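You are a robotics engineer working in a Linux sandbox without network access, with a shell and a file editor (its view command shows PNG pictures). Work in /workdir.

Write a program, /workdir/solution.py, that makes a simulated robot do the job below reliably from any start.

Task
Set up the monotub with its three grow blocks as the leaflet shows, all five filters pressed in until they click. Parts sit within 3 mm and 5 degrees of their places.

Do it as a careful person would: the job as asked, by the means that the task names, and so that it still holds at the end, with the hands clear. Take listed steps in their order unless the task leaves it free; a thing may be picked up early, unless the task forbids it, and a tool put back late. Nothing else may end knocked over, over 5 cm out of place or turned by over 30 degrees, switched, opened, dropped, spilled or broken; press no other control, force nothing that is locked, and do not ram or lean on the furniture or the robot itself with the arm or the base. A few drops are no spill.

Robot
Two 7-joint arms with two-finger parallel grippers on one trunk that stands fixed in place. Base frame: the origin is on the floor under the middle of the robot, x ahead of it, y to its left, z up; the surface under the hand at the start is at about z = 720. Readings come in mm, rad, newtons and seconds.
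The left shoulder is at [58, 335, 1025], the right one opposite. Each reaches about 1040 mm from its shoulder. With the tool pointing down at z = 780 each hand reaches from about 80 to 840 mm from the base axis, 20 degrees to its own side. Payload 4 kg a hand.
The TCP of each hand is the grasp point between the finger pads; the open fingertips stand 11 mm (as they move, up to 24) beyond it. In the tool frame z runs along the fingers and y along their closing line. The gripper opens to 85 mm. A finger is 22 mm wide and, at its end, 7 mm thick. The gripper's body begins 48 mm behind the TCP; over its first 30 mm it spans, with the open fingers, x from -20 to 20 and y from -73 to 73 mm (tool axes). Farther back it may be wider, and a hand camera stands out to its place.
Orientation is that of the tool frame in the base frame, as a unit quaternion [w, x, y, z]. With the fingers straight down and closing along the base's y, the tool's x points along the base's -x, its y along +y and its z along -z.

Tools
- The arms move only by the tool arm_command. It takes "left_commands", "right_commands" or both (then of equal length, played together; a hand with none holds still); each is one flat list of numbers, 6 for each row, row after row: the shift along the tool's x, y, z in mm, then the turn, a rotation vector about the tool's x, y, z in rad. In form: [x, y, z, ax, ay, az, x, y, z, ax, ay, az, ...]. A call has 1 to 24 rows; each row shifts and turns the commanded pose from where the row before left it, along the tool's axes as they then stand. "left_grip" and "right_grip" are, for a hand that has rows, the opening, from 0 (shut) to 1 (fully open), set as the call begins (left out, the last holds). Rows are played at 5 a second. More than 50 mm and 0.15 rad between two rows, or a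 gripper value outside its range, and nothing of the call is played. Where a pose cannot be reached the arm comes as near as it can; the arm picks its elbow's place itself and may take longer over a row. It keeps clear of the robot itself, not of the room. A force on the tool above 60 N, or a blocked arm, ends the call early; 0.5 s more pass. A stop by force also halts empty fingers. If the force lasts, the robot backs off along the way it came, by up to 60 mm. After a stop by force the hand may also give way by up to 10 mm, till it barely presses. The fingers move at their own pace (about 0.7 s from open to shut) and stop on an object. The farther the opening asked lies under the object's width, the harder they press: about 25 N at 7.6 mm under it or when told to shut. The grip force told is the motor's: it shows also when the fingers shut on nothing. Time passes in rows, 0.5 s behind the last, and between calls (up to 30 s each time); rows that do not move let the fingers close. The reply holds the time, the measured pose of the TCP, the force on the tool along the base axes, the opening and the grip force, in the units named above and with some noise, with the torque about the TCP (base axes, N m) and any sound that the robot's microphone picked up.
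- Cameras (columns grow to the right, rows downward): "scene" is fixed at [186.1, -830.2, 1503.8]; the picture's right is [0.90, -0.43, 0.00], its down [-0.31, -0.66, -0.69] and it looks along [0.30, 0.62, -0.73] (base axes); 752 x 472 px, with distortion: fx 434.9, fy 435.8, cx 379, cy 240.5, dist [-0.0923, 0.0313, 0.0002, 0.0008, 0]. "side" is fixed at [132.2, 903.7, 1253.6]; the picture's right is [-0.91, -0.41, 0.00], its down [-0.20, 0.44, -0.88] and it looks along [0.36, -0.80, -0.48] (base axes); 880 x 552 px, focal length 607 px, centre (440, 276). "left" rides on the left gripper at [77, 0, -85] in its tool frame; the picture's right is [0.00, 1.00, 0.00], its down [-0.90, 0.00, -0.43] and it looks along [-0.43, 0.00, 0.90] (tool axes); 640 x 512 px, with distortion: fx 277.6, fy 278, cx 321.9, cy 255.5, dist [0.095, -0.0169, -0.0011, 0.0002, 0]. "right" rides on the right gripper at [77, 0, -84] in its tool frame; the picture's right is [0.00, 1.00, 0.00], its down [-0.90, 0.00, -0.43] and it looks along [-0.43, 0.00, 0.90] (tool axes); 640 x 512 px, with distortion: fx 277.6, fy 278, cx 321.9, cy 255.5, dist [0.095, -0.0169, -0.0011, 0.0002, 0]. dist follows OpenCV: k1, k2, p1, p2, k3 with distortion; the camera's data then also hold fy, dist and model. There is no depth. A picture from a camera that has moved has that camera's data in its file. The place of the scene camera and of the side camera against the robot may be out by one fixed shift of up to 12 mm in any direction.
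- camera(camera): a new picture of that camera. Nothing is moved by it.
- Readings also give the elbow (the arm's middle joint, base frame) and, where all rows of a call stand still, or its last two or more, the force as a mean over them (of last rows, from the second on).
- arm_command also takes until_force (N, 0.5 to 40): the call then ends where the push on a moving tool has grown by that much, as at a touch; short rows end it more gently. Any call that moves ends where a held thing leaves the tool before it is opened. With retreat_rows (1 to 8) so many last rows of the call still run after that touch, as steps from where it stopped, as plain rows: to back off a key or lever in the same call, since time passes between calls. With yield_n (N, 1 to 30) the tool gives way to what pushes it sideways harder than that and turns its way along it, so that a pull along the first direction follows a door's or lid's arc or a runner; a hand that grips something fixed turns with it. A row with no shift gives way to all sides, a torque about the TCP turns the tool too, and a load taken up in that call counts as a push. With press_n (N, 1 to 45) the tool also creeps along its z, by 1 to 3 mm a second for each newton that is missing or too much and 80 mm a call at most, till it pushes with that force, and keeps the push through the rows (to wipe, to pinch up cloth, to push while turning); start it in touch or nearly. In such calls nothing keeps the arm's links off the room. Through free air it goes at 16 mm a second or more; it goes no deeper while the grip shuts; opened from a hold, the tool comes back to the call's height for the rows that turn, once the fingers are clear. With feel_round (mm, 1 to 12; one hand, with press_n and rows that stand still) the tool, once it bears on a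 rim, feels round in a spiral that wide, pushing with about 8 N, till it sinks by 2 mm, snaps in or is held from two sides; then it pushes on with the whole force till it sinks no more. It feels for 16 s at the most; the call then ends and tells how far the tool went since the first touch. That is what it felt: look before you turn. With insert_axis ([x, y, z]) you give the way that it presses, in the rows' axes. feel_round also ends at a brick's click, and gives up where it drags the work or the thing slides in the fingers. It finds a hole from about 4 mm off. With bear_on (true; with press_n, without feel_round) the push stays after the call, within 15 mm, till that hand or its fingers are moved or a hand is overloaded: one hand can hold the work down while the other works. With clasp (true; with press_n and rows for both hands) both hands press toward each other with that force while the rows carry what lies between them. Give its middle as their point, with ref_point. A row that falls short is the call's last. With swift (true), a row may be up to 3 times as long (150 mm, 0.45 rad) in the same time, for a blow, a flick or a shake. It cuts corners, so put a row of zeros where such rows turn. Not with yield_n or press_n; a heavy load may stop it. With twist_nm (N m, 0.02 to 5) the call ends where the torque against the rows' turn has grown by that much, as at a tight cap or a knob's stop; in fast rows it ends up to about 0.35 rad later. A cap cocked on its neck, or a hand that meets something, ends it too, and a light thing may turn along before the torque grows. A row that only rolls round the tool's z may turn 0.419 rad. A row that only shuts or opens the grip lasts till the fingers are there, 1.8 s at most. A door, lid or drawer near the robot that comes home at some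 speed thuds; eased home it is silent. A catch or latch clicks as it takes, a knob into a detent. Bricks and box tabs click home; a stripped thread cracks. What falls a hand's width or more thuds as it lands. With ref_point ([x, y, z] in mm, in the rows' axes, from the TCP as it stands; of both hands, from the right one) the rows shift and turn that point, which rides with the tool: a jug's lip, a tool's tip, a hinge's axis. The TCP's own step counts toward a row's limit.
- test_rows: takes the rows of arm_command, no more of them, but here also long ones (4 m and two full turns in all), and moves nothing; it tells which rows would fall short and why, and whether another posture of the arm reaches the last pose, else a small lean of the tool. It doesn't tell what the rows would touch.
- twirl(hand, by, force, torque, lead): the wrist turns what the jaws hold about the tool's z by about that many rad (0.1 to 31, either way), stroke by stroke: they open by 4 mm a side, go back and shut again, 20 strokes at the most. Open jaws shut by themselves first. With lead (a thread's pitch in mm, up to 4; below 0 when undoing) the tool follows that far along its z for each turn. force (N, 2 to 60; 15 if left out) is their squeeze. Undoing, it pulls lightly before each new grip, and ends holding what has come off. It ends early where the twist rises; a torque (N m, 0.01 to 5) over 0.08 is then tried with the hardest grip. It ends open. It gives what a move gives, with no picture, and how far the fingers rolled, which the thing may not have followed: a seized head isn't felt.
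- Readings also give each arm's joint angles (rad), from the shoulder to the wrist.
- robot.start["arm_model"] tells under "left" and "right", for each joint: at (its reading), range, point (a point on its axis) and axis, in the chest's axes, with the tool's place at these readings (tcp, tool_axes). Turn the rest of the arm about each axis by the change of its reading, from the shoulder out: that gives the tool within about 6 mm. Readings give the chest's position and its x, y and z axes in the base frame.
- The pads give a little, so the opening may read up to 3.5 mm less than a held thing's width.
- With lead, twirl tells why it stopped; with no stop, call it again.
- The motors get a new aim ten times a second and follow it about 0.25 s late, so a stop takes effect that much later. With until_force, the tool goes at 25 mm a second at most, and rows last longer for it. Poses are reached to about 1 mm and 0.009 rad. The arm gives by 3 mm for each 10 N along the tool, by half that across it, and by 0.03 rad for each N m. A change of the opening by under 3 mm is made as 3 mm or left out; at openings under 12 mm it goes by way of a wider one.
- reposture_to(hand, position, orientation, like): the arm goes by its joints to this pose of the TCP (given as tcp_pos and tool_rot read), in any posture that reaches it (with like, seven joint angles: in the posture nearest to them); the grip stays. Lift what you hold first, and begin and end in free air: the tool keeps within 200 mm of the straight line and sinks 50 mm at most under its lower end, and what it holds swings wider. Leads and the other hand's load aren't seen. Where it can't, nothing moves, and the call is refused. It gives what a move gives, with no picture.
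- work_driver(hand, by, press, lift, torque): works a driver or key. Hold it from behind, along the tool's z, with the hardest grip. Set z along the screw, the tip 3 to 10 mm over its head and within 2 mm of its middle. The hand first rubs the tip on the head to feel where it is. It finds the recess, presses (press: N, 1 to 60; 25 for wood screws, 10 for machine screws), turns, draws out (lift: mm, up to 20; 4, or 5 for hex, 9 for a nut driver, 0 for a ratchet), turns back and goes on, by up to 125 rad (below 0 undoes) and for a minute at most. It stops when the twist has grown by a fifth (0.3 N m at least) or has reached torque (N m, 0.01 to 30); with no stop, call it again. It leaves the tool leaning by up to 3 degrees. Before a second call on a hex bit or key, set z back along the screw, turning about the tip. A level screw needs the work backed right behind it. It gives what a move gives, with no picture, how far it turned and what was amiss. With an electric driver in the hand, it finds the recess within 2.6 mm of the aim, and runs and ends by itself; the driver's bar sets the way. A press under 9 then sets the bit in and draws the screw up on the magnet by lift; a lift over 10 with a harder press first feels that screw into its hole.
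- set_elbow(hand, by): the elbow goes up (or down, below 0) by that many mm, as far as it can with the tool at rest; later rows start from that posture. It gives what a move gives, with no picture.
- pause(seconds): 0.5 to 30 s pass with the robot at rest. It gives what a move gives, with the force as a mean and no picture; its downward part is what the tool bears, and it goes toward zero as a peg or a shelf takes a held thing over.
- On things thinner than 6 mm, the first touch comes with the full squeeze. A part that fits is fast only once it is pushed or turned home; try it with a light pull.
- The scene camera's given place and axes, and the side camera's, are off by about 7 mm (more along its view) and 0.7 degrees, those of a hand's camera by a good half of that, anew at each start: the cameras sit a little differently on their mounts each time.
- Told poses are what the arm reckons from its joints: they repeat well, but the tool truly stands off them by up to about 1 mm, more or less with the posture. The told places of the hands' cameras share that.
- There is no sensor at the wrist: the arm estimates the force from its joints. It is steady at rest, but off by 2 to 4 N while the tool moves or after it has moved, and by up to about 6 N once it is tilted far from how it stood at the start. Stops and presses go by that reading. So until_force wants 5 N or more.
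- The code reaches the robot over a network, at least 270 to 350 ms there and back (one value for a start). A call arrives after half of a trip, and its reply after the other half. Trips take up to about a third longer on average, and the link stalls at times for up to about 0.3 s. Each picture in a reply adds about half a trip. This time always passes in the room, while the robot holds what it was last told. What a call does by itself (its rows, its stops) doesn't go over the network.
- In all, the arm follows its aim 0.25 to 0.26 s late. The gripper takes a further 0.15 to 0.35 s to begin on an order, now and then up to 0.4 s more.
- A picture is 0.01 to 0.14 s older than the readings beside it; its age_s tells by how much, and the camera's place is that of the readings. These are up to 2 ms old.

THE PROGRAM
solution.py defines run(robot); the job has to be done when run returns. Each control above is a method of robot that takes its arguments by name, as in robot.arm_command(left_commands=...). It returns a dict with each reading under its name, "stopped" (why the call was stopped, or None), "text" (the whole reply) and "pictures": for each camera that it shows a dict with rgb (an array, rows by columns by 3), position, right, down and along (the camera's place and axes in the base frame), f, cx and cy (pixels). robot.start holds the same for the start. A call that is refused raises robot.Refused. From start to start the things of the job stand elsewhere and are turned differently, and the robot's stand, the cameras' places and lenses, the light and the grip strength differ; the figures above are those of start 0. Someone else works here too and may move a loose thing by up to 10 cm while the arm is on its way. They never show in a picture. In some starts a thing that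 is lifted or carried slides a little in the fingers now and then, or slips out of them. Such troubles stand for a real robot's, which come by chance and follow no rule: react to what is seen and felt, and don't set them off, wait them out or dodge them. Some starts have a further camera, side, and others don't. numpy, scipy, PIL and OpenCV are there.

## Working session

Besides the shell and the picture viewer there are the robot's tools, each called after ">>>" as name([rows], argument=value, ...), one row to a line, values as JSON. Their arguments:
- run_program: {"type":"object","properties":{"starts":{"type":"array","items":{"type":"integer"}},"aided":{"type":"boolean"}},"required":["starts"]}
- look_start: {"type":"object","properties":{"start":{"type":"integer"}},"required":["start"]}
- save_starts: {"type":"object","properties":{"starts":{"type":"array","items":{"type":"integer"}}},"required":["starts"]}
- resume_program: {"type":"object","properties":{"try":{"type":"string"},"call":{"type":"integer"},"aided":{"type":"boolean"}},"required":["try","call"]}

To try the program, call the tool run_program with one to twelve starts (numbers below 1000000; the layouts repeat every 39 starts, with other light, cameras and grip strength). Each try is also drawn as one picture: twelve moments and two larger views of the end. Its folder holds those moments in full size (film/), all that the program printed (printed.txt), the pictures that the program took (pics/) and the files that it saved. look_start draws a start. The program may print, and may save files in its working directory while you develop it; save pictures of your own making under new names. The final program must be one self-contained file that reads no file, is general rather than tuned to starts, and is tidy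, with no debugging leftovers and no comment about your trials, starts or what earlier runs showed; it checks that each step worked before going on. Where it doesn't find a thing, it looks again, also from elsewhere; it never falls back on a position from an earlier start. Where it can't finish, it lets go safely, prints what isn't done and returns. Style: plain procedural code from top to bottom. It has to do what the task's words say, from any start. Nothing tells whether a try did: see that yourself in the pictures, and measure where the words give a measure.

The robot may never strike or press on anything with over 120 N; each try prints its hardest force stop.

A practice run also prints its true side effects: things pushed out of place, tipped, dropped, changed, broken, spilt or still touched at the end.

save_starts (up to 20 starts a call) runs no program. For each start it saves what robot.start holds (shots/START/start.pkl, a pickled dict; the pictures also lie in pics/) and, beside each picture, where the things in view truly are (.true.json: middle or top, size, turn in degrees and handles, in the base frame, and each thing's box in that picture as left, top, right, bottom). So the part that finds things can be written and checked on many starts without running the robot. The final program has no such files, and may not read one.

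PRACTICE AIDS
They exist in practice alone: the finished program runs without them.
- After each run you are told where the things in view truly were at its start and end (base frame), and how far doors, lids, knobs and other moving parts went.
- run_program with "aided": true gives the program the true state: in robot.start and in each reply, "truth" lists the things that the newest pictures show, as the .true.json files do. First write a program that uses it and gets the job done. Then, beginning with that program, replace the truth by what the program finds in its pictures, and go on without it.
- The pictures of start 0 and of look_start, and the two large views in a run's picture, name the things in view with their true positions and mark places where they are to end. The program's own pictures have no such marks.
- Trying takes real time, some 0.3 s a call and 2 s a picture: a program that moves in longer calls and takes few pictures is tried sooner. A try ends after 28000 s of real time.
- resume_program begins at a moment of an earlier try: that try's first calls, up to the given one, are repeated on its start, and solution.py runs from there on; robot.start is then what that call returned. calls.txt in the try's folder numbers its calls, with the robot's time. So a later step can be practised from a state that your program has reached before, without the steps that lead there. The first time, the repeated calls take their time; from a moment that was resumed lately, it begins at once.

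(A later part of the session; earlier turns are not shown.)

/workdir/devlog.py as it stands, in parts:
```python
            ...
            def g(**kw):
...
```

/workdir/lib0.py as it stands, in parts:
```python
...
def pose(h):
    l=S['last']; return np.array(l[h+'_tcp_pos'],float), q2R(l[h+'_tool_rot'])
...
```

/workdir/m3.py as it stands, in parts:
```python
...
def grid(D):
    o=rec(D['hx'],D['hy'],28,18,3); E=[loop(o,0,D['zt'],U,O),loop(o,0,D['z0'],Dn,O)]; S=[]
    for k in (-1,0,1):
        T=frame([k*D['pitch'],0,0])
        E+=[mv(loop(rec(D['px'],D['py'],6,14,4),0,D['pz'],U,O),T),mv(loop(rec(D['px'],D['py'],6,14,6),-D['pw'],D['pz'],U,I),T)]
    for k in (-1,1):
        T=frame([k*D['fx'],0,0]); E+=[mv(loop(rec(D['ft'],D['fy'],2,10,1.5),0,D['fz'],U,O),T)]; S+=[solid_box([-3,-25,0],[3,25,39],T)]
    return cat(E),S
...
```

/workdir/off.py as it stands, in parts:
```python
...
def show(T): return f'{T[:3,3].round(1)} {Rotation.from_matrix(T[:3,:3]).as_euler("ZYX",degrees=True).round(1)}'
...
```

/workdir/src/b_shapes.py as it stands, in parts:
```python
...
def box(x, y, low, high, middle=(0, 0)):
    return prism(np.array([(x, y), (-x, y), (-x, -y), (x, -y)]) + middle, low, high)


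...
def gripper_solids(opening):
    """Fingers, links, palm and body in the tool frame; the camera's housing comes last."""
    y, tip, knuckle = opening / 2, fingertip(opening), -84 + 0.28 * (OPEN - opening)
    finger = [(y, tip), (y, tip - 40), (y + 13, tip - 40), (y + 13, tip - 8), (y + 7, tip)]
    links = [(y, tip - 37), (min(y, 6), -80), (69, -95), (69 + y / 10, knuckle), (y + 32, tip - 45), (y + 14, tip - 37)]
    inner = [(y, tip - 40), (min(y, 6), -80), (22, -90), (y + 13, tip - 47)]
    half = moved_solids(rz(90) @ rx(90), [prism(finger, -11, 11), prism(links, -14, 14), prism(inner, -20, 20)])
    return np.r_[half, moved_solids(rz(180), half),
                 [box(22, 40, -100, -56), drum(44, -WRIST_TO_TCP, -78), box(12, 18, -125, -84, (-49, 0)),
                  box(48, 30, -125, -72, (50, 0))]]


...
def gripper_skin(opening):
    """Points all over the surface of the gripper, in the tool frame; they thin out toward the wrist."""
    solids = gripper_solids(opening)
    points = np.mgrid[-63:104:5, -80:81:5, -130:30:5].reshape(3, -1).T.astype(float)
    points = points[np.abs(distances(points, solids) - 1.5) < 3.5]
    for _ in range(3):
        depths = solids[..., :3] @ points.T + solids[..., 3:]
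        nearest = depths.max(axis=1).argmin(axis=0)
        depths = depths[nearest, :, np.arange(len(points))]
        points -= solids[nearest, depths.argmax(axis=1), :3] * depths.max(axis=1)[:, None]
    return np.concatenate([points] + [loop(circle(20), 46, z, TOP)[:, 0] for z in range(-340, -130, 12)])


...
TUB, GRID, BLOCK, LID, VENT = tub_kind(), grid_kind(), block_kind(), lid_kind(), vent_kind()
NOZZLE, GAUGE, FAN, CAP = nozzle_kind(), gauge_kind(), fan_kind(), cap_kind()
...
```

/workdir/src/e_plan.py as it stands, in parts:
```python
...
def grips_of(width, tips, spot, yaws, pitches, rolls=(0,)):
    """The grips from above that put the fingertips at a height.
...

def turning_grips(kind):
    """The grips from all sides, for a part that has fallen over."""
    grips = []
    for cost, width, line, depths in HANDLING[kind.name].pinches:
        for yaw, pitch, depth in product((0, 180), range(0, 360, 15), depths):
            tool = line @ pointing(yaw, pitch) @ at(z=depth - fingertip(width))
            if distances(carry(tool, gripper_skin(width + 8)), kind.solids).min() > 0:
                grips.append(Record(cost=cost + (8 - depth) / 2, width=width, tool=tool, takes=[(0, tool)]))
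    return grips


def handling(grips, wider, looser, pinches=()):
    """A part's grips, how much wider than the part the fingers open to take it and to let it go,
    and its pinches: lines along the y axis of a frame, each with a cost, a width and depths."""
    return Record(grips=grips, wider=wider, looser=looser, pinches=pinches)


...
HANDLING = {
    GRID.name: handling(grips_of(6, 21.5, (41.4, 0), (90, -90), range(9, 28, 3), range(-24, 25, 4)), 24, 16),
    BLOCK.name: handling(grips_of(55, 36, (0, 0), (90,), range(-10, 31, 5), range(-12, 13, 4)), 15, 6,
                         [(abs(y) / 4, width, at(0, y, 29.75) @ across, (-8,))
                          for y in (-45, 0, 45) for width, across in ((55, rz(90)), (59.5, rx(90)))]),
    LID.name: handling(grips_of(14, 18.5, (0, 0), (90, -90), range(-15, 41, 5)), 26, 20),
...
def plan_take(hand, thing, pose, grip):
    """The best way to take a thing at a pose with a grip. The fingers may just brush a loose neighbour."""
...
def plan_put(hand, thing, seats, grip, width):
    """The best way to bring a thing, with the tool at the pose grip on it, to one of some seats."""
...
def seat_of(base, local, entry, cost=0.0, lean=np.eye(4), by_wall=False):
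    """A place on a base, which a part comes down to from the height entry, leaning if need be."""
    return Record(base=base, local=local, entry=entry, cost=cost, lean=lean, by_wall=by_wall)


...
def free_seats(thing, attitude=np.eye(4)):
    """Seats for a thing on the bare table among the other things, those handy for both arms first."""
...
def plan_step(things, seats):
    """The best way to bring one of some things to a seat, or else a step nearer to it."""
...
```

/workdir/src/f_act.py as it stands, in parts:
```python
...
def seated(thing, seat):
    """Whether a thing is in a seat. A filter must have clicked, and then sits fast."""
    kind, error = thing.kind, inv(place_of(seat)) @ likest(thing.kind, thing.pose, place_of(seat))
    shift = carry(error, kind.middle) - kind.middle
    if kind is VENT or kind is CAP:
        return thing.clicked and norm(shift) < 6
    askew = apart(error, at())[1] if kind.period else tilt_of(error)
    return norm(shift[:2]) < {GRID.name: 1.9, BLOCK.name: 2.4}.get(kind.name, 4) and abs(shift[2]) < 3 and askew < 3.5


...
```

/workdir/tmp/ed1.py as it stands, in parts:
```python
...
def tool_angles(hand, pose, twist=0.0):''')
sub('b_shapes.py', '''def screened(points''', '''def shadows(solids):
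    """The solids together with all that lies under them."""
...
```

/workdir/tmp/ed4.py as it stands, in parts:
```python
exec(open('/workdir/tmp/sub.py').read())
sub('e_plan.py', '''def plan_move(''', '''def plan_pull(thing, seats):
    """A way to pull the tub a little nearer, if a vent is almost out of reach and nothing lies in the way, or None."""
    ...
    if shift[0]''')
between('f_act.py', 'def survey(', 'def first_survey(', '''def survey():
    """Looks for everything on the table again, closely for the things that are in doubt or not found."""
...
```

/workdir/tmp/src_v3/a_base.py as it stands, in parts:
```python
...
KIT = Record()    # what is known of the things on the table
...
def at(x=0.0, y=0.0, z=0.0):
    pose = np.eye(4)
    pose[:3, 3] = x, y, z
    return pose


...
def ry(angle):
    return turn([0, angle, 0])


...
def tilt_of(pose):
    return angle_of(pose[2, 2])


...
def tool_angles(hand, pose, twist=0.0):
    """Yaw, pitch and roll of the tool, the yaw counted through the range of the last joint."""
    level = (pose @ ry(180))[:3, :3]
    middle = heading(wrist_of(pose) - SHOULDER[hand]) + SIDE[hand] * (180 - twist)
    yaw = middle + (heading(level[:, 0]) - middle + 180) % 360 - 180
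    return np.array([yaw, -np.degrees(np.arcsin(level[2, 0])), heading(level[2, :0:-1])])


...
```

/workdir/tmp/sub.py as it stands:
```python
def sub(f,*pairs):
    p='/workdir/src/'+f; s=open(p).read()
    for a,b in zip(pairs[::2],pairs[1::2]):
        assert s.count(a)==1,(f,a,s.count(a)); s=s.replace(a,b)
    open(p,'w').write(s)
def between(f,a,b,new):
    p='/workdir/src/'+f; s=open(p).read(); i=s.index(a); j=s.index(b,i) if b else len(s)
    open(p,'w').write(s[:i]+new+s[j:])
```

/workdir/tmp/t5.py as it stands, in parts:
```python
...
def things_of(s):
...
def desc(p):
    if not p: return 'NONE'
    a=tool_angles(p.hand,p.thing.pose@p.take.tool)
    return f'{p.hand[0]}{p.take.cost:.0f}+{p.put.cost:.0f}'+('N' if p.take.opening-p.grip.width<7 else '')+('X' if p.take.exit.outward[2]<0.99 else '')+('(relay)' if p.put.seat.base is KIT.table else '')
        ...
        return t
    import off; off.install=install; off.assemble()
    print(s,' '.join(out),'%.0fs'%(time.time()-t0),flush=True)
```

```bash
cd /workdir && export OPENBLAS_NUM_THREADS=1 && python3 - <<'E'
exec(open('/workdir/tmp/sub.py').read())
sub('f_act.py','''    if kind is VENT or kind is CAP:
        return thing.clicked and norm(shift) < 6
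''','''    if thing.placed or kind is VENT or kind is CAP:
        return (thing.placed or thing.clicked) and norm(shift) < 6
''')
E
sed -i 's/import off; off.install=install; off.assemble()/import off; off.install=install; off.blocks_stay=lambda:True; off.assemble()/' tmp/t5.py
(python3 tmp/t5.py $(seq 0 19) > tmp/o1.txt 2>&1 &  python3 tmp/t5.py $(seq 20 38) > tmp/o2.txt 2>&1; wait); cat tmp/o1.txt tmp/o2.txt | cut -c1-210
```

```text
0 dr l0+0 W1/45/z975 gr l0+6 gr l0+5 gr l0+0 ve r0+0 ve l0+1 ve r0+0 ve l0+1 li r0+0 W4/135/z975 mi r0+1 hu r0+1 fa r0+0 fa r0+0 19s
1 dr l0+1 W1/45/z975 gr l0+7 gr l0+5 gr l0+1 ve r2+0 ve l0+1 ve r0+0 ve l2+2X li r0+0 W5/135/z975 mi r0+0 hu r0+0 fa r0+0 fa r0+0 12s
2 dr l26+0 W9/-135/z975 gr l0+6 gr l0+5 gr l0+0 ve l1+20 ve l0+14 ve r0+4 ve r0+6 li r0+1 W4/135/z975 mi r0+2 hu r0+1 fa r0+1 fa r0+1 14s
3 dr l0+1 W7/45/z975 gr l0+7 gr l0+6 gr l0+1 ve l0+16 ve l0+14 ve r0+5 ve r0+22 li r0+0 W7/-135/z975 mi r0+0 hu r0+0 fa r0+0 fa r0+0 10s
4 dr l0+2 W1/-135/z975 gr l0+7 gr l0+8 gr l0+2 ve l0+1 ve r0+2 ve l1+1 ve r6+2 li r0+0 W8/-30/z975 mi r0+0 hu r0+0 fa r0+0 fa r0+0 9s
5 dr l0+0 W0/135/z975 gr l0+6 gr l1+6 gr l0+1 ve r3+8 ve r0+1 ve l1+1 ve r1+14 li r0+0 W5/-45/z975 mi r0+0 hu r0+0 fa r0+0 fa r0+0 20s
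6 dr l0+0 W4/30/z975 gr l0+6 gr l0+5 gr l0+0 ve r0+0 ve l0+1 ve r0+0 ve l0+1 li r0+0 W3/-135/z975 mi l2+0 hu l1+0 fa r0+0 fa r0+0 23s
7 dr l0+1 W1/135/z975 gr l0+6 gr l0+7 gr l0+1 ve r1+0 ve r0+0 ve l0+1 ve l0+1 li r0+0 W2/45/z975 mi r0+0 hu r0+0 fa r0+0 fa r0+0 21s
8 dr l0+0 W0/45/z975 gr l0+6 gr l0+5 gr l0+0 ve l1+13 ve l0+0 ve r0+1 ve r0+1 li r0+1 W1/-135/z975 mi r0+2 hu r0+1 fa r0+0 fa r0+0 17s
9 dr l0+1 W2/-45/z975 gr l0+7 gr l0+5 gr l0+1 ve r0+0 ve l0+2 ve r0+0 ve l1+2 li r0+0 W5/150/z975 mi r0+0 hu r0+0 fa r0+0 fa r0+0 12s
10 dr l0+0 W7/45/z975 gr l0+6 gr l0+5 gr l0+0 ve r0+0 ve l1+1 ve r6+0 ve l1+1 li r0+0 W4/135/z975 mi r0+1 hu r12+1X fa r0+0 fa r0+0 34s
11 dr l0+1 W0/135/z975 gr l0+6 gr l0+7 gr l0+2 ve r0+0 ve l0+1 ve r1+0 ve l0+1 li r0+0 W5/-30/z975 mi r0+0 hu r0+0 fa r0+0 fa r0+0 19s
12 dr l0+0 W1/-135/z975 gr l0+6 gr l0+6 gr l0+0 ve l0+0 ve r1+1 ve l2+0 ve r0+2 li r0+0 W5/45/z975 mi r1+1X hu r0+1 fa r0+0 fa r0+0 22s
13 dr l0+0 W0/-135/z975 gr l0+6 gr l0+5 gr l0+0 ve l3+14 ve l18+0N ve r0+1 ve r6+1 li r0+0 W1/45/z975 mi r0+1 hu r0+0 fa r1+0 fa r0+0 21s
14 dr l0+0 W1/-135/z975 gr l0+6 gr l0+5 gr l0+0 ve l2+1 ve l0+0 ve r2+1 ve r0+1 li r0+0 W4/45/z975 mi r0+0 hu r0+0 fa r0+1 fa r0+1 15s
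15 dr l0+0 W0/45/z975 gr l0+7 gr l0+5 gr l0+1 ve l0+0 ve r0+1 ve l0+0 ve r0+1 li r0+0 W5/-135/z975 mi r0+0 hu r0+0 fa r0+0 fa r0+0 19s
16 dr l1+0 W3/30/z975 gr l0+6 gr l0+5 gr l0+0 ve r0+0 ve l0+1 ve r0+0 ve l0+1 li r0+0 W5/-135/z975 mi r0+1 hu r0+1 fa r0+0 fa r0+0 16s
17 dr l0+1 W2/-135/z975 gr l0+6 gr r1+5 gr l0+1 ve l0+0 ve r0+1 ve l0+0 ve r1+1 li r0+0 W7/-30/z975 mi r0+0 hu r0+0 fa r0+0 fa r0+0 14s
18 dr l0+0 W0/45/z975 gr r1+6 gr l0+5 gr l0+0 ve l0+0 ve r0+1 ve l0+0 ve r2+1 li r0+0 W3/-135/z975 mi r0+1 hu r0+1 fa r1+0 fa r0+0 25s
19 dr l18+0 W1/-45/z975 gr l0+7 gr l0+6 gr l0+1 ve r0+15 ve r6+0 ve l0+1 ve l0+1 li r0+0 W5/150/z975 mi r0+0 hu r0+1 fa r0+0 fa r0+0 7s
20 dr l0+0 W11/-120/z975 gr l0+6 gr l0+5 gr l0+0 ve l0+38 ve l0+23 ve r0+5 ve r0+8 li r0+1 W3/135/z975 mi r0+1 hu l1+0 fa r0+4 fa r0+2 18s
21 dr l26+1 W2/-45/z975 gr l0+8 gr l0+6 gr l0+2 ve r0+0 ve l0+1 ve r0+0 ve l2+2X li r0+0 W8/-150/z975 mi r1+0X hu r0+0 fa r0+0 fa r0+0 9s
22 dr l0+1 W4/-135/z975 gr l0+7 gr l0+6 gr l0+1 ve r1+2 ve r2+1 ve l2+3 ve r0+3 li r0+0 W5/45/z975 mi r0+0 hu r0+0 fa r0+0 fa r0+0 13s
23 dr l0+1 W1/45/z975 gr l1+7 gr l0+6 gr l0+1 ve r0+4 ve r2+3 ve r2+3 ve l1+2 li r0+0 W4/-135/z975 mi r0+0 hu r0+0 fa r0+0 fa r0+0 20s
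24 dr l0+0 W5/45/z975 gr l0+6 gr l0+5 gr l0+0 ve l1+16 ve r1+15 ve l0+6 ve r8+6 li r0+0 W5/-45/z975 mi r0+0 hu r0+1 fa r0+0 fa r0+0 12s
25 dr l2+1 W5/120/z975 gr l0+7 gr l0+8 gr l0+2 ve r1+13 ve r0+5 ve l0+2 ve r0+15 li r0+0 W7/-45/z975 mi r0+0 hu r0+0 fa r0+0 fa r0+0 13s
26 dr l0+0 W1/45/z975 gr l0+6 gr l0+5 gr l0+0 ve l0+0 ve r0+1 ve l1+0 ve r0+1 li r0+0 W4/-135/z975 mi r0+1 hu l0+0 fa r0+0 fa r0+0 29s
27 dr l0+0 W1/45/z975 gr l0+7 gr l0+5 gr l0+1 ve r0+0 ve l0+1 ve r0+0 ve l0+2 li r0+0 W4/135/z975 mi l3+0 hu r0+0 fa r0+0 fa r0+0 24s
28 dr l12+0 W1/45/z975 gr l1+6 gr l0+5 gr l0+0 ve l0+0 ve l1+0 ve r0+1 ve r0+1 li r0+0 W2/-135/z975 mi r0+1 hu r0+1 fa r0+0 fa r0+0 13s
29 dr l0+0 W1/45/z975 gr l0+6 gr l0+5 gr l0+0 ve r0+0 ve l0+1 ve r0+0 ve l0+1 li r0+0 W4/135/z975 mi r0+1 hu r0+1 fa r0+0 fa r0+0 27s
30 dr l0+0 W3/-45/z975 gr l0+7 gr l0+5 gr l0+1 ve l0+0 ve r0+1 ve l0+0 ve r1+1 li r1+0 W4/-135/z975 mi r0+1 hu r0+0 fa r0+0 fa r0+0 12s
31 dr l0+0 W2/45/z975 gr l0+7 gr l0+5 gr l0+1 ve l2+0 ve l0+0 ve r0+1 ve r0+1 li r0+0 W3/-135/z975 mi r0+1 hu r0+0 fa r0+0 fa r0+0 20s
32 dr NONE gr l3+6 gr l0+5 gr l0+0 ve r0+0 ve l0+1 ve r0+0 ve l0+1 li r0+0 W4/-135/z975 mi r0+1 hu r0+1 fa r0+0 fa r0+0 22s
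33 dr l0+0 W1/-45/z975 gr l0+7 gr l0+5 gr l0+1 ve r0+0 ve r0+0 ve l0+1 ve l0+1 li r0+0 W2/-135/z975 mi r0+0 hu r0+0 fa r0+0 fa r0+0 17s
34 dr l4+0 W8/-45/z975 gr l0+6 gr l0+5 gr l0+0 ve r0+0 ve l0+1 ve r0+0 ve l0+1 li r0+0 W5/-135/z975 mi r0+1 hu r0+1 fa r0+0 fa r0+0 27s
35 dr l0+0 W6/-120/z975 gr l0+6 gr l0+5 gr l0+0 ve l0+4 ve r0+6 ve l1+4 ve r0+2 li r0+0 W5/135/z975 mi r0+0 hu r0+1 fa r0+0 fa r0+0 19s
36 dr l12+1 W4/120/z975 gr l0+7 gr l0+8 gr l0+2 ve r0+15 ve r0+4 ve l0+2 ve l0+3 li r0+0 W5/-45/z975 mi r0+0 hu r0+0 fa r0+0 fa r0+0 15s
37 dr l0+2 W0/-45/z975 gr r2+6 gr l0+7 gr l0+2 ve r0+1 ve r0+2 ve l0+2 ve l0+3 li r0+0 W6/135/z975 mi r0+0 hu r0+0 fa r0+0 fa r0+0 18s
38 dr l3+16(relay) dr l0+1 W2/-45/z975 gr l0+7 gr l0+5 gr l0+1 ve r0+0 ve l1+2 ve r0+0 ve l0+2 li r0+0 W7/150/z975 mi r0+0 hu r0+0 fa r0+0 fa r0+0 17s
```

```bash
cd /workdir && export OPENBLAS_NUM_THREADS=1 && python3 - <<'E'
import sys; sys.path.insert(0,'tmp')
from t5 import *
for s in (32,38,2,21,19,28,36):
    things_of(s); g=[t for t in KIT.things if t.kind is GRID][0]
    seats=[seat_of(KIT.tub, at(0.5,0,4), 135)]
    print(s,'grid',show(g.pose),'tub',show(KIT.tub.pose),'free',len(list(islice(free_seats(g),150))))
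    for gr in HANDLING[GRID.name].grips:
        t=plan_take('left',g,g.pose,gr); p=plan_put('left',g,seats,gr.tool,6)
        if t: print('   pitch %.0f'%tilt_of(gr.tool@ry(180)),'take %.0f'%t.cost,tool_angles('left',g.pose@t.tool).round(),'put',p and round(p.cost,1))
E
```

```text
32 grid [876. 360. 720.] [-94.   0.   0.] tub [550.   0. 720.] [-90.   0.   0.] free 0
   pitch 18 take 3 [176.  18.   0.] put None
   pitch 21 take 1 [176.  21.   0.] put None
   pitch 24 take 0 [176.  24.   0.] put None
   pitch 27 take 0 [176.  27.   0.] put None
   pitch 18 take 2 [176.  18.   0.] put None
   pitch 21 take 1 [176.  21.   0.] put None
   pitch 24 take 0 [176.  24.   0.] put None
   pitch 27 take 0 [176.  27.   0.] put None
38 grid [894.  76. 720.] [-122.    0.    0.] tub [ 550. -100.  720.] [-90.   0.   0.] free 18
   pitch 27 take 13 [148.  27. -16.] put None
   pitch 24 take 9 [148.  24. -12.] put None
   pitch 27 take 3 [148.  27.   0.] put None
2 grid [905. 401. 720.] [-107.    0.    0.] tub [592. 101. 720.] [3. 0. 0.] free 9
   pitch 21 take 19 [163.  21. -20.] put None
   pitch 24 take 8 [163.  24. -12.] put None
   pitch 27 take 3 [163.  27.  -4.] put None
   pitch 15 take 26 [163.  15. -24.] put 0.0
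   pitch 18 take 8 [163.  18. -12.] put None
   pitch 21 take 3 [163.  21.  -4.] put None
   pitch 24 take 1 [163.  24.  -4.] put None
   pitch 27 take 0 [163.  27.   0.] put None
21 grid [925.  90. 720.] [-61.   0.   0.] tub [ 550. -150.  720.] [-90.   0.   0.] free 0
   pitch 15 take 26 [209.  15.  24.] put 1.1
   pitch 18 take 19 [209.  18.  20.] put None
   pitch 21 take 18 [209.  21.  20.] put None
   pitch 24 take 12 [209.  24.  16.] put None
   pitch 27 take 8 [209.  27.  12.] put None
19 grid [877. 370. 720.] [26.  0.  0.] tub [681. -11. 720.] [-62.   0.   0.] free 2
   pitch 9 take 18 [296.   9.  20.] put 0.0
   pitch 12 take 19 [296.  12.  20.] put 0.0
   pitch 15 take 19 [116.  15. -20.] put 0.0
   pitch 18 take 18 [116.  18. -20.] put None
   pitch 21 take 18 [116.  21. -20.] put None
   pitch 24 take 17 [116.  24. -20.] put None
   pitch 27 take 14 [116.  27. -16.] put None
   pitch 9 take 5 [116.   9.  -8.] put None
   pitch 12 take 5 [116.  12.  -8.] put None
   pitch 15 take 4 [116.  15.  -8.] put None
   pitch 18 take 3 [116.  18.  -8.] put None
   pitch 21 take 3 [116.  21.  -8.] put None
   pitch 24 take 3 [116.  24.  -4.] put None
   pitch 27 take 2 [116.  27.  -4.] put None
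28 grid [907. 263. 720.] [-15.   0.   0.] tub [563.   6. 720.] [-118.    0.    0.] free 16
   pitch 9 take 12 [255.   9.  16.] put 0.0
   pitch 12 take 12 [255.  12.  16.] put 0.0
   pitch 15 take 12 [255.  15.  16.] put 0.0
   pitch 18 take 12 [255.  18.  16.] put None
   pitch 21 take 12 [255.  21.  16.] put None
   pitch 24 take 11 [255.  24.  16.] put None
   pitch 27 take 11 [255.  27.  16.] put None
   pitch 9 take 18 [ 75.   9. -20.] put 0.3
   pitch 12 take 19 [ 75.  12. -20.] put 0.3
   pitch 15 take 19 [ 75.  15. -20.] put 0.3
   pitch 18 take 25 [ 75.  18. -24.] put None
   pitch 21 take 25 [ 75.  21. -24.] put None
   pitch 24 take 27 [ 75.  24. -24.] put None
   pitch 27 take 28 [ 75.  27. -24.] put None
36 grid [889. 154. 720.] [-2.  0.  0.] tub [ 589. -111.  720.] [163.   0.   0.] free 5
   pitch 9 take 18 [268.   9.  20.] put 2.8
   pitch 12 take 19 [268.  12.  20.] put 3.5
   pitch 15 take 19 [268.  15.  20.] put 4.4
   pitch 18 take 25 [268.  18.  24.] put None
   pitch 21 take 25 [268.  21.  24.] put None
   pitch 24 take 26 [268.  24.  24.] put None
   pitch 27 take 28 [268.  27.  24.] put None
   pitch 9 take 12 [ 88.   9. -16.] put 1.0
   pitch 12 take 12 [ 88.  12. -16.] put 0.9
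   pitch 15 take 12 [ 88.  15. -16.] put 0.9
   pitch 18 take 11 [ 88.  18. -16.] put None
   pitch 21 take 11 [ 88.  21. -16.] put None
   pitch 24 take 11 [ 88.  24. -16.] put None
   pitch 27 take 11 [ 88.  27. -16.] put None
```

```bash
cd /workdir && export OPENBLAS_NUM_THREADS=1 && python3 - <<'E'
exec(open('/workdir/tmp/sub.py').read())
sub('b_shapes.py','box(12, 18, -125, -84, (-49, 0))','box(9, 18, -125, -84, (-45, 0))','np.mgrid[-63:104:5,','np.mgrid[-58:104:5,')
sub('e_plan.py','''    GRID.name: handling(grips_of(6, 21.5, (41.4, 0), (90, -90), range(9, 28, 3), range(-24, 25, 4)), 24, 16),
''','''    GRID.name: handling(grid_grips(), 24, 16),
''','''def turning_grips(kind):''','''def grid_grips():
    """The grips on a tab of the grid. The more the tool leans, the farther it grips from the wall it leans to."""
    return [grip for side, pitch in product((1, -1), range(9, 31, 3))
            for grip in grips_of(6, 21.5, (41.4, side * (9 - 0.75 * pitch)), [90 * side], [pitch], range(-24, 25, 4))]


def turning_grips(kind):''')
E
python3 - <<'E'
import sys; sys.path.insert(0,'tmp')
from t5 import *
for s in (32,38,2,21,19,28,36):
    things_of(s); g=[t for t in KIT.things if t.kind is GRID][0]
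    seats=[seat_of(KIT.tub, at(0.5,0,4), 135)]; out=[]
    for gr in HANDLING[GRID.name].grips:
        t=plan_take('left',g,g.pose,gr); p=plan_put('left',g,seats,gr.tool,6)
        if t: out.append('%.0f/%.0f:%.0f+%s'%(tilt_of(gr.tool@ry(180)),tool_angles('left',g.pose@t.tool)[2],t.cost,p and round(p.cost,1)))
    print(s,*out,desc(plan_step([g],seats)))
E
```

```text
32 18/-8:6+0.0 21/0:2+0.1 24/0:1+3.7 27/0:0+None 30/0:0+None 18/0:3+0.4 21/0:1+0.5 24/0:0+4.2 27/0:0+None 30/0:0+None l1+1
38 30/-12:9+None 27/-4:4+None 30/0:2+None r27+4
2 21/-24:26+0.1 24/-16:13+3.7 27/-8:5+None 30/-4:3+None 18/-12:9+0.0 21/-4:4+0.1 24/-4:2+3.7 27/0:1+None 30/0:0+None l4+0
21 18/24:25+1.1 21/20:18+1.2 24/16:13+4.8 27/16:12+None 30/12:8+None l13+5
19 9/20:19+0.0 12/20:19+0.0 15/-20:19+0.0 18/-20:19+0.0 21/-20:18+0.1 24/-20:18+3.7 27/-20:18+None 30/-16:14+None 9/-8:5+None 12/-8:5+None 15/-8:4+None 18/-8:4+3.6 21/-8:3+2.8 24/-4:3+5.7 27/-4:2+None 30/-4:2+None l3+3
28 9/16:12+0.0 12/16:12+0.0 15/16:12+0.0 18/16:12+0.0 21/16:12+0.1 24/16:11+3.7 27/16:11+None 30/16:12+None 9/-20:18+0.3 12/-20:19+0.3 15/-20:19+0.3 18/-24:24+0.3 21/-24:25+0.4 24/-24:26+4.1 27/-24:28+None 30/-24:30+None l12+0
36 9/20:18+2.9 12/20:19+3.5 15/20:19+4.3 18/20:20+4.1 21/24:25+3.6 24/24:26+6.8 27/24:28+None 30/24:30+None 9/-16:12+0.9 12/-16:12+0.9 15/-16:12+0.9 18/-16:12+1.0 21/-16:11+1.1 24/-16:11+4.7 27/-16:11+None 30/-16:12+None l12+1
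```

```bash
cd /workdir && export OPENBLAS_NUM_THREADS=1 && python3 - <<'E'
exec(open('/workdir/tmp/sub.py').read())
sub('e_plan.py','range(9, 31, 3))\n','range(9, 28, 3))\n','side * (9 - 0.75 * pitch)','side * (12 - pitch)')
E
python3 - <<'E'
import sys; sys.path.insert(0,'tmp')
from t5 import *
for s in (32,38,2,21,19,0):
    things_of(s); g=[t for t in KIT.things if t.kind is GRID][0]
    seats=[seat_of(KIT.tub, at(0.5,0,4), 135)]; out=[]
    for gr in HANDLING[GRID.name].grips:
        t=plan_take('left',g,g.pose,gr); p=plan_put('left',g,seats,gr.tool,6)
        if t: out.append('%.0f/%.0f:%.0f+%s'%(tilt_of(gr.tool@ry(180)),tool_angles('left',g.pose@t.tool)[2],t.cost,p and round(p.cost,1)))
    print(s,*out,desc(plan_step([g],seats)))
E
./build.sh
```

```text
32 18/-8:6+0.0 21/0:2+0.0 24/0:1+0.2 27/0:0+None 18/0:3+0.4 21/0:1+0.4 24/0:0+0.6 27/0:0+None l0+1
38 27/-8:6+None r27+0
2 21/-24:26+0.0 24/-16:13+0.2 27/-8:6+None 18/-16:13+0.0 21/-8:5+0.0 24/-4:2+0.2 27/-4:1+None l2+0
21 18/24:25+1.1 21/20:19+1.1 24/16:13+1.3 27/16:12+None l13+1
19 9/20:19+0.0 12/20:19+0.0 15/-20:19+0.0 18/-20:19+0.0 21/-20:18+0.0 24/-20:18+0.2 27/-20:18+None 9/-8:5+None 12/-8:5+None 15/-8:4+None 18/-8:4+3.6 21/-8:3+2.8 24/-8:3+2.3 27/-4:3+None l3+2
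0 9/0:0+0.0 12/0:0+0.0 15/0:0+0.0 18/0:0+0.0 21/0:0+0.0 24/0:0+0.2 27/0:0+None 9/0:0+0.4 12/0:0+0.4 15/0:0+0.4 18/0:0+0.4 21/0:0+0.4 24/0:0+0.6 27/0:0+None l0+0
1963 solution.py
```

>>> run_program(starts=[38,32,19,13,24,26,29,30,35,37], aided=true)

```text
start 38: the program ran to its end; ended at 1224 s after 579 calls; force stops 0; side effects: none; picture: runs/023_start38/film.png
truly, at the start (base frame, mm): monotub middle [550.0, -100.0, 785.0], turned -90.0 degrees; drain grid middle [894.0, 76.0, 740.0], turned -122.0 degrees; grow block middle [627.0, 454.0, 750.0], turned -113.0 degrees; grow block middle [572.0, 333.0, 750.0], turned -82.0 degrees; grow block middle [514.0, 224.0, 750.0], turned -84.0 degrees; monotub lid middle [744.0, -436.0, 740.0], turned -91.0 degrees; humidity gauge middle [594.0, -444.0, 733.0], turned 1.0 degrees; mist nozzle middle [457.0, -458.0, 742.0], turned 88.0 degrees; air fan middle [461.0, -550.0, 732.0], turned 135.0 degrees; vent filter middle [476.0, 123.0, 738.0], turned -56.0 degrees; vent filter middle [565.0, 110.0, 738.0], turned -25.0 degrees; vent filter middle [494.0, -312.0, 738.0], turned -4.0 degrees; vent filter middle [484.0, -380.0, 738.0], turned -45.0 degrees; fan filter middle [632.0, -662.0, 729.0], turned 130.0 degrees
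truly, at the end (base frame, mm): monotub middle [554.0, -101.0, 785.0], turned -90.0 degrees; drain grid middle [554.0, -103.0, 744.0], turned -90.0 degrees; grow block middle [554.0, -184.0, 762.0], turned -89.0 degrees; grow block middle [554.0, -102.0, 762.0], turned -90.0 degrees; grow block middle [554.0, -19.0, 762.0], turned -90.0 degrees; monotub lid middle [554.0, -101.0, 860.0], turned -90.0 degrees; humidity gauge middle [595.0, -13.0, 859.0], turned 91.0 degrees; mist nozzle middle [503.0, -13.0, 867.0], turned 122.0 degrees; air fan middle [554.0, -186.0, 866.0], turned -90.0 degrees; vent filter middle [508.0, 57.0, 812.0], turned 1.0 degrees; vent filter middle [598.0, 58.0, 812.0], turned 178.0 degrees; vent filter middle [599.0, -258.0, 812.0], turned 1.0 degrees; vent filter middle [509.0, -259.0, 812.0], turned 0.0 degrees; fan filter middle [554.0, -186.0, 881.0], turned -34.0 degrees
Looking again, as the drain grid cannot be put in its place as it is held.
Looking again, as the grow block slipped out of the fingers.
The monotub is set up.
cpu 128.6 calls 579

start 32: the program ran to its end; ended at 921 s after 456 calls; force stops 0; side effects: none; picture: runs/023_start32/film.png
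truly, at the start (base frame, mm): monotub middle [550.0, 0.0, 785.0], turned -90.0 degrees; drain grid middle [876.0, 360.0, 740.0], turned -94.0 degrees; grow block middle [589.0, 524.0, 750.0], turned 166.0 degrees; grow block middle [556.0, 377.0, 750.0], turned 64.0 degrees; grow block middle [767.0, 112.0, 750.0], turned -29.0 degrees; monotub lid middle [727.0, -338.0, 740.0], turned -92.0 degrees; humidity gauge middle [465.0, -392.0, 733.0], turned 86.0 degrees; mist nozzle middle [576.0, -619.0, 742.0], turned -163.0 degrees; air fan middle [689.0, -572.0, 732.0], turned 112.0 degrees; vent filter middle [463.0, 250.0, 738.0], turned -10.0 degrees; vent filter middle [692.0, 219.0, 738.0], turned -42.0 degrees; vent filter middle [453.0, -246.0, 738.0], turned -8.0 degrees; vent filter middle [540.0, -200.0, 738.0], turned -25.0 degrees; fan filter middle [549.0, -346.0, 729.0], turned -36.0 degrees
truly, at the end (base frame, mm): monotub middle [552.0, -1.0, 785.0], turned -90.0 degrees; drain grid middle [553.0, -1.0, 744.0], turned -90.0 degrees; grow block middle [553.0, -2.0, 762.0], turned 90.0 degrees; grow block middle [553.0, 81.0, 762.0], turned 90.0 degrees; grow block middle [554.0, -83.0, 762.0], turned -90.0 degrees; monotub lid middle [553.0, -1.0, 860.0], turned -91.0 degrees; humidity gauge middle [596.0, 86.0, 859.0], turned -170.0 degrees; mist nozzle middle [504.0, 87.0, 867.0], turned -178.0 degrees; air fan middle [552.0, -86.0, 866.0], turned 180.0 degrees; vent filter middle [508.0, 157.0, 812.0], turned 7.0 degrees; vent filter middle [598.0, 157.0, 812.0], turned 2.0 degrees; vent filter middle [507.0, -159.0, 812.0], turned 2.0 degrees; vent filter middle [597.0, -159.0, 812.0], turned 0.0 degrees; fan filter middle [552.0, -86.0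, 881.0], turned 8.0 degrees
The monotub is set up.
cpu 79.5 calls 456

start 19: the program ran to its end; ended at 1378 s after 508 calls; force stops 0; side effects: none; picture: runs/023_start19/film.png
truly, at the start (base frame, mm): monotub middle [681.0, -11.0, 785.0], turned -62.0 degrees; drain grid middle [877.0, 370.0, 740.0], turned 26.0 degrees; grow block middle [614.0, 589.0, 750.0], turned -92.0 degrees; grow block middle [611.0, 365.0, 750.0], turned 2.0 degrees; grow block middle [491.0, 299.0, 750.0], turned 1.0 degrees; monotub lid middle [783.0, -350.0, 740.0], turned -90.0 degrees; humidity gauge middle [589.0, -384.0, 733.0], turned -6.0 degrees; mist nozzle middle [520.0, -378.0, 742.0], turned -11.0 degrees; air fan middle [605.0, -480.0, 732.0], turned 16.0 degrees; vent filter middle [562.0, 212.0, 738.0], turned -15.0 degrees; vent filter middle [622.0, 266.0, 738.0], turned -26.0 degrees; vent filter middle [565.0, -269.0, 738.0], turned -24.0 degrees; vent filter middle [638.0, -242.0, 738.0], turned -20.0 degrees; fan filter middle [490.0, -231.0, 729.0], turned -2.0 degrees
truly, at the end (base frame, mm): monotub middle [685.0, -13.0, 785.0], turned -63.0 degrees; drain grid middle [685.0, -12.0, 744.0], turned 117.0 degrees; grow block middle [686.0, -13.0, 762.0], turned -63.0 degrees; grow block middle [648.0, 60.0, 762.0], turned -63.0 degrees; grow block middle [723.0, -86.0, 762.0], turned 118.0 degrees; monotub lid middle [783.0, -350.0, 740.0], turned -90.0 degrees; humidity gauge middle [589.0, -384.0, 733.0], turned -6.0 degrees; mist nozzle middle [520.0, -378.0, 742.0], turned -11.0 degrees; air fan middle [605.0, -480.0, 732.0], turned 16.0 degrees; vent filter middle [653.0, 148.0, 812.0], turned -157.0 degrees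; vent filter middle [622.0, 266.0, 738.0], turned -26.0 degrees; vent filter middle [797.0, -133.0, 812.0], turned 27.0 degrees; vent filter middle [717.0, -174.0, 812.0], turned 29.0 degrees; fan filter middle [490.0, -231.0, 729.0], turned -2.0 degrees
Looking again, as the drain grid cannot be put in its place as it is held.
Looking again, as the grow block slipped out of the fingers.
Looking again, as no vent filter is found that can be brought to its place.
Looking again, as no vent filter is found that can be brought to its place.
Looking again, as no vent filter is found that can be brought to its place.
Looking again, as no vent filter is found that can be brought to its place.
Looking again, as no vent filter is found that can be brought to its place.
Looking again, as no vent filter is found that can be brought to its place.
Looking again, as no vent filter is found that can be brought to its place.
Looking again, as no vent filter is found that can be brought to its place.
Looking again, as no vent filter is found that can be brought to its place.
Looking again, as no vent filter is found that can be brought to its place.
Looking again, as no vent filter is found that can be brought to its place.
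Looking again, as no vent filter is found that can be brought to its place.
Stopping, as the vent filter could not be put in its place.
Not in place: lid, vent filter, mist nozzle, humidity gauge, fan, fan filter.
cpu 1327.9 calls 508

start 13: the program ran to its end; ended at 907 s after 456 calls; force stops 0; side effects: none; picture: runs/023_start13/film.png
truly, at the start (base frame, mm): monotub middle [588.0, 6.0, 785.0], turned 39.0 degrees; drain grid middle [755.0, 333.0, 740.0], turned -12.0 degrees; grow block middle [462.0, 526.0, 750.0], turned -20.0 degrees; grow block middle [445.0, 381.0, 750.0], turned -99.0 degrees; grow block middle [461.0, 280.0, 750.0], turned -85.0 degrees; monotub lid middle [690.0, -390.0, 740.0], turned -91.0 degrees; humidity gauge middle [416.0, -385.0, 733.0], turned -37.0 degrees; mist nozzle middle [450.0, -575.0, 742.0], turned -169.0 degrees; air fan middle [491.0, -212.0, 732.0], turned -24.0 degrees; vent filter middle [473.0, 210.0, 738.0], turned -28.0 degrees; vent filter middle [527.0, 204.0, 738.0], turned -28.0 degrees; vent filter middle [410.0, -225.0, 738.0], turned -42.0 degrees; vent filter middle [498.0, -320.0, 738.0], turned -7.0 degrees; fan filter middle [517.0, -429.0, 729.0], turned -105.0 degrees
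truly, at the end (base frame, mm): monotub middle [589.0, 12.0, 785.0], turned 40.0 degrees; drain grid middle [590.0, 12.0, 744.0], turned -139.0 degrees; grow block middle [590.0, 12.0, 762.0], turned -139.0 degrees; grow block middle [527.0, -41.0, 762.0], turned -140.0 degrees; grow block middle [652.0, 66.0, 762.0], turned -139.0 degrees; monotub lid middle [589.0, 12.0, 860.0], turned -140.0 degrees; humidity gauge middle [683.0, 37.0, 859.0], turned -73.0 degrees; mist nozzle middle [624.0, 107.0, 867.0], turned -37.0 degrees; air fan middle [524.0, -42.0, 866.0], turned 130.0 degrees; vent filter middle [440.0, -56.0, 812.0], turned 131.0 degrees; vent filter middle [680.0, 149.0, 812.0], turned -49.0 degrees; vent filter middle [739.0, 80.0, 812.0], turned -50.0 degrees; fan filter middle [524.0, -42.0, 881.0], turned 27.0 degrees
The monotub is set up.
cpu 75.8 calls 456

start 24: the program ran to its end; ended at 926 s after 448 calls; force stops 0; side effects: none; picture: runs/023_start24/film.png
truly, at the start (base frame, mm): monotub middle [570.0, 43.0, 785.0], turned 178.0 degrees; drain grid middle [796.0, 344.0, 740.0], turned 151.0 degrees; grow block middle [689.0, 571.0, 750.0], turned -62.0 degrees; grow block middle [516.0, 504.0, 750.0], turned 39.0 degrees; grow block middle [532.0, 366.0, 750.0], turned -100.0 degrees; monotub lid middle [735.0, -317.0, 740.0], turned -95.0 degrees; humidity gauge middle [550.0, -338.0, 733.0], turned -79.0 degrees; mist nozzle middle [540.0, -113.0, 742.0], turned 149.0 degrees; air fan middle [562.0, -587.0, 732.0], turned 15.0 degrees; vent filter middle [459.0, 246.0, 738.0], turned -21.0 degrees; vent filter middle [518.0, 222.0, 738.0], turned -56.0 degrees; vent filter middle [497.0, -169.0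, 738.0], turned -30.0 degrees; vent filter middle [650.0, -119.0, 738.0], turned 10.0 degrees; fan filter middle [523.0, -507.0, 729.0], turned 175.0 degrees
truly, at the end (base frame, mm): monotub middle [567.0, 44.0, 785.0], turned 178.0 degrees; drain grid middle [566.0, 44.0, 744.0], turned -2.0 degrees; grow block middle [566.0, 43.0, 762.0], turned 178.0 degrees; grow block middle [483.0, 46.0, 762.0], turned -1.0 degrees; grow block middle [650.0, 42.0, 762.0], turned 178.0 degrees; monotub lid middle [568.0, 45.0, 860.0], turned -2.0 degrees; humidity gauge middle [481.0, 89.0, 859.0], turned -84.0 degrees; mist nozzle middle [479.0, -3.0, 867.0], turned 163.0 degrees; air fan middle [653.0, 42.0, 866.0], turned 88.0 degrees; vent filter middle [411.0, 94.0, 812.0], turned -93.0 degrees; vent filter middle [727.0, 84.0, 812.0], turned 88.0 degrees; vent filter middle [724.0, -6.0, 812.0], turned 88.0 degrees; vent filter middle [408.0, 4.0, 812.0], turned 87.0 degrees; fan filter middle [653.0, 42.0, 881.0], turned 114.0 degrees
The monotub is set up.
cpu 73.2 calls 448

start 26: the program ran to its end; ended at 899 s after 439 calls; force stops 0; side effects: none; picture: runs/023_start26/film.png
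truly, at the start (base frame, mm): monotub middle [465.0, 35.0, 785.0], turned -96.0 degrees; drain grid middle [755.0, 260.0, 740.0], turned -11.0 degrees; grow block middle [525.0, 567.0, 750.0], turned 29.0 degrees; grow block middle [386.0, 447.0, 750.0], turned -98.0 degrees; grow block middle [410.0, 354.0, 750.0], turned -90.0 degrees; monotub lid middle [632.0, -361.0, 740.0], turned -91.0 degrees; humidity gauge middle [651.0, -27.0, 733.0], turned 11.0 degrees; mist nozzle middle [480.0, -474.0, 742.0], turned 162.0 degrees; air fan middle [362.0, -502.0, 732.0], turned -42.0 degrees; vent filter middle [376.0, 254.0, 738.0], turned -10.0 degrees; vent filter middle [478.0, 264.0, 738.0], turned -31.0 degrees; vent filter middle [362.0, -293.0, 738.0], turned -27.0 degrees; vent filter middle [437.0, -234.0, 738.0], turned -16.0 degrees; fan filter middle [538.0, -588.0, 729.0], turned 157.0 degrees
truly, at the end (base frame, mm): monotub middle [466.0, 36.0, 785.0], turned -96.0 degrees; drain grid middle [466.0, 37.0, 744.0], turned -96.0 degrees; grow block middle [466.0, 36.0, 762.0], turned 84.0 degrees; grow block middle [457.0, -45.0, 762.0], turned -96.0 degrees; grow block middle [474.0, 118.0, 762.0], turned -97.0 degrees; monotub lid middle [467.0, 37.0, 860.0], turned -96.0 degrees; humidity gauge middle [518.0, 120.0, 859.0], turned -24.0 degrees; mist nozzle middle [428.0, 130.0, 867.0], turned 131.0 degrees; air fan middle [458.0, -47.0, 866.0], turned -6.0 degrees; vent filter middle [439.0, 198.0, 812.0], turned -5.0 degrees; vent filter middle [528.0, 188.0, 812.0], turned -6.0 degrees; vent filter middle [404.0, -116.0, 812.0], turned 173.0 degrees; vent filter middle [493.0, -126.0, 812.0], turned 173.0 degrees; fan filter middle [458.0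, -47.0, 881.0], turned -31.0 degrees
The monotub is set up.
cpu 89.3 calls 439

start 29: the program ran to its end; ended at 937 s after 463 calls; force stops 0; side effects: none; picture: runs/023_start29/film.png
truly, at the start (base frame, mm): monotub middle [450.0, 50.0, 785.0], turned -90.0 degrees; drain grid middle [743.0, 297.0, 740.0], turned -125.0 degrees; grow block middle [455.0, 635.0, 750.0], turned -52.0 degrees; grow block middle [394.0, 476.0, 750.0], turned -88.0 degrees; grow block middle [437.0, 371.0, 750.0], turned -91.0 degrees; monotub lid middle [622.0, -271.0, 740.0], turned -88.0 degrees; humidity gauge middle [381.0, -271.0, 733.0], turned 136.0 degrees; mist nozzle middle [467.0, -492.0, 742.0], turned 57.0 degrees; air fan middle [368.0, -589.0, 732.0], turned 106.0 degrees; vent filter middle [398.0, 273.0, 738.0], turned -65.0 degrees; vent filter middle [511.0, 286.0, 738.0], turned -14.0 degrees; vent filter middle [462.0, -140.0, 738.0], turned -10.0 degrees; vent filter middle [468.0, -209.0, 738.0], turned -60.0 degrees; fan filter middle [430.0, -375.0, 729.0], turned 10.0 degrees; leaflet middle [860.0, -301.0, 853.0], turned -88.0 degrees
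truly, at the end (base frame, mm): monotub middle [450.0, 50.0, 785.0], turned -90.0 degrees; drain grid middle [450.0, 49.0, 744.0], turned -90.0 degrees; grow block middle [450.0, 50.0, 762.0], turned -90.0 degrees; grow block middle [451.0, -33.0, 762.0], turned -89.0 degrees; grow block middle [450.0, 132.0, 762.0], turned -90.0 degrees; monotub lid middle [450.0, 51.0, 860.0], turned -90.0 degrees; humidity gauge middle [492.0, 139.0, 859.0], turned -51.0 degrees; mist nozzle middle [400.0, 139.0, 867.0], turned 10.0 degrees; air fan middle [451.0, -34.0, 866.0], turned -90.0 degrees; vent filter middle [405.0, 207.0, 812.0], turned 1.0 degrees; vent filter middle [495.0, 208.0, 812.0], turned 180.0 degrees; vent filter middle [496.0, -108.0, 812.0], turned 172.0 degrees; fan filter middle [451.0, -34.0, 881.0], turned 81.0 degrees
Looking again, as the humidity gauge slipped out of the fingers.
The monotub is set up.
cpu 94.4 calls 463

start 30: the program ran to its end; ended at 914 s after 464 calls; force stops 0; side effects: none; picture: runs/023_start30/film.png
truly, at the start (base frame, mm): monotub middle [638.0, -36.0, 785.0], turned -93.0 degrees; drain grid middle [786.0, 296.0, 740.0], turned -87.0 degrees; grow block middle [548.0, 556.0, 750.0], turned 34.0 degrees; grow block middle [527.0, 426.0, 750.0], turned -99.0 degrees; grow block middle [489.0, 320.0, 750.0], turned -82.0 degrees; monotub lid middle [733.0, -364.0, 740.0], turned -89.0 degrees; humidity gauge middle [604.0, -586.0, 733.0], turned 124.0 degrees; mist nozzle middle [566.0, -432.0, 742.0], turned 53.0 degrees; air fan middle [492.0, -489.0, 732.0], turned -53.0 degrees; vent filter middle [445.0, 240.0, 738.0], turned -64.0 degrees; vent filter middle [614.0, 227.0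, 738.0], turned -2.0 degrees; vent filter middle [503.0, -224.0, 738.0], turned -39.0 degrees; vent filter middle [485.0, -165.0, 738.0], turned -43.0 degrees; fan filter middle [501.0, -337.0, 729.0], turned -84.0 degrees
truly, at the end (base frame, mm): monotub middle [640.0, -35.0, 785.0], turned -93.0 degrees; drain grid middle [640.0, -34.0, 744.0], turned -94.0 degrees; grow block middle [640.0, -35.0, 762.0], turned 86.0 degrees; grow block middle [636.0, -117.0, 762.0], turned -93.0 degrees; grow block middle [645.0, 48.0, 762.0], turned -94.0 degrees; monotub lid middle [640.0, -36.0, 860.0], turned -94.0 degrees; humidity gauge middle [688.0, 48.0, 859.0], turned -121.0 degrees; mist nozzle middle [596.0, 55.0, 867.0], turned 62.0 degrees; air fan middle [635.0, -121.0, 866.0], turned 86.0 degrees; vent filter middle [605.0, 125.0, 812.0], turned -3.0 degrees; vent filter middle [695.0, 120.0, 812.0], turned 176.0 degrees; vent filter middle [676.0, -196.0, 812.0], turned -3.0 degrees; vent filter middle [586.0, -190.0, 812.0], turned 176.0 degrees; fan filter middle [635.0, -121.0, 881.0], turned -11.0 degrees
The monotub is set up.
cpu 69.9 calls 464

start 35: the program ran to its end; ended at 1105 s after 530 calls; force stops 0; side effects: none; picture: runs/023_start35/film.png
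truly, at the start (base frame, mm): monotub middle [520.0, 27.0, 785.0], turned -4.0 degrees; drain grid middle [815.0, 316.0, 740.0], turned 92.0 degrees; grow block middle [428.0, 524.0, 750.0], turned 84.0 degrees; grow block middle [484.0, 422.0, 750.0], turned -91.0 degrees; grow block middle [485.0, 336.0, 750.0], turned -99.0 degrees; monotub lid middle [657.0, -416.0, 740.0], turned -179.0 degrees; humidity gauge middle [433.0, -402.0, 733.0], turned 100.0 degrees; mist nozzle middle [533.0, -611.0, 742.0], turned 125.0 degrees; air fan middle [413.0, -321.0, 732.0], turned -23.0 degrees; vent filter middle [447.0, 198.0, 738.0], turned -11.0 degrees; vent filter middle [551.0, 201.0, 738.0], turned -46.0 degrees; vent filter middle [542.0, -175.0, 738.0], turned -26.0 degrees; vent filter middle [481.0, -215.0, 738.0], turned -41.0 degrees; fan filter middle [412.0, -182.0, 729.0], turned -171.0 degrees
truly, at the end (base frame, mm): monotub middle [520.0, 28.0, 785.0], turned -3.0 degrees; drain grid middle [522.0, 28.0, 744.0], turned -3.0 degrees; grow block middle [522.0, 27.0, 762.0], turned -3.0 degrees; grow block middle [439.0, 32.0, 762.0], turned 177.0 degrees; grow block middle [603.0, 24.0, 762.0], turned 177.0 degrees; monotub lid middle [657.0, -416.0, 740.0], turned -179.0 degrees; humidity gauge middle [433.0, -402.0, 733.0], turned 100.0 degrees; mist nozzle middle [533.0, -611.0, 742.0], turned 125.0 degrees; air fan middle [413.0, -321.0, 732.0], turned -23.0 degrees; vent filter middle [365.0, 80.0, 812.0], turned 88.0 degrees; vent filter middle [680.0, 65.0, 812.0], turned -93.0 degrees; vent filter middle [676.0, -25.0, 812.0], turned -93.0 degrees; vent filter middle [360.0, -9.0, 812.0], turned -92.0 degrees; fan filter middle [412.0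, -182.0, 729.0], turned -171.0 degrees
Looking again, as the grow block slipped out of the fingers.
Looking again, as the lid slipped out of the fingers.
Looking again, as no lid is found that can be brought to its place.
Looking again, as no lid is found that can be brought to its place.
Looking again, as no lid is found that can be brought to its place.
Looking again, as no lid is found that can be brought to its place.
Looking again, as no lid is found that can be brought to its place.
Looking again, as no lid is found that can be brought to its place.
Looking again, as no lid is found that can be brought to its place.
Looking again, as no lid is found that can be brought to its place.
Looking again, as no lid is found that can be brought to its place.
Looking again, as no lid is found that can be brought to its place.
Looking again, as no lid is found that can be brought to its place.
Stopping, as the lid could not be put in its place.
Not in place: lid, mist nozzle, humidity gauge, fan, fan filter.
cpu 131.7 calls 530

start 37: the program ran to its end; ended at 990 s after 455 calls; force stops 0; side effects: none; picture: runs/023_start37/film.png
truly, at the start (base frame, mm): monotub middle [488.0, -192.0, 785.0], turned -17.0 degrees; drain grid middle [709.0, 169.0, 740.0], turned -71.0 degrees; grow block middle [405.0, 433.0, 750.0], turned 13.0 degrees; grow block middle [425.0, 296.0, 750.0], turned -111.0 degrees; grow block middle [414.0, 181.0, 750.0], turned -86.0 degrees; monotub lid middle [628.0, -528.0, 740.0], turned -88.0 degrees; humidity gauge middle [445.0, -487.0, 733.0], turned -89.0 degrees; mist nozzle middle [443.0, -690.0, 742.0], turned 77.0 degrees; air fan middle [365.0, -671.0, 732.0], turned -133.0 degrees; vent filter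 middle [503.0, 51.0, 738.0], turned -55.0 degrees; vent filter middle [408.0, 24.0, 738.0], turned -14.0 degrees; vent filter middle [405.0, -400.0, 738.0], turned 8.0 degrees; vent filter middle [479.0, -401.0, 738.0], turned -43.0 degrees; fan filter middle [424.0, -586.0, 729.0], turned 178.0 degrees
truly, at the end (base frame, mm): monotub middle [485.0, -196.0, 785.0], turned -17.0 degrees; drain grid middle [484.0, -197.0, 744.0], turned 163.0 degrees; grow block middle [485.0, -198.0, 762.0], turned 162.0 degrees; grow block middle [563.0, -221.0, 762.0], turned 162.0 degrees; grow block middle [406.0, -171.0, 762.0], turned -17.0 degrees; monotub lid middle [486.0, -196.0, 860.0], turned -17.0 degrees; humidity gauge middle [414.0, -129.0, 859.0], turned -43.0 degrees; mist nozzle middle [387.0, -218.0, 867.0], turned 88.0 degrees; air fan middle [567.0, -221.0, 866.0], turned -17.0 degrees; vent filter middle [321.0, -192.0, 812.0], turned 73.0 degrees; vent filter middle [348.0, -106.0, 812.0], turned -108.0 degrees; vent filter middle [622.0, -286.0, 812.0], turned -110.0 degrees; vent filter middle [649.0, -201.0, 812.0], turned 73.0 degrees; fan filter middle [567.0, -221.0, 881.0], turned -120.0 degrees
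Looking again, as the fan filter slipped out of the fingers.
The monotub is set up.
cpu 86.2 calls 455
```

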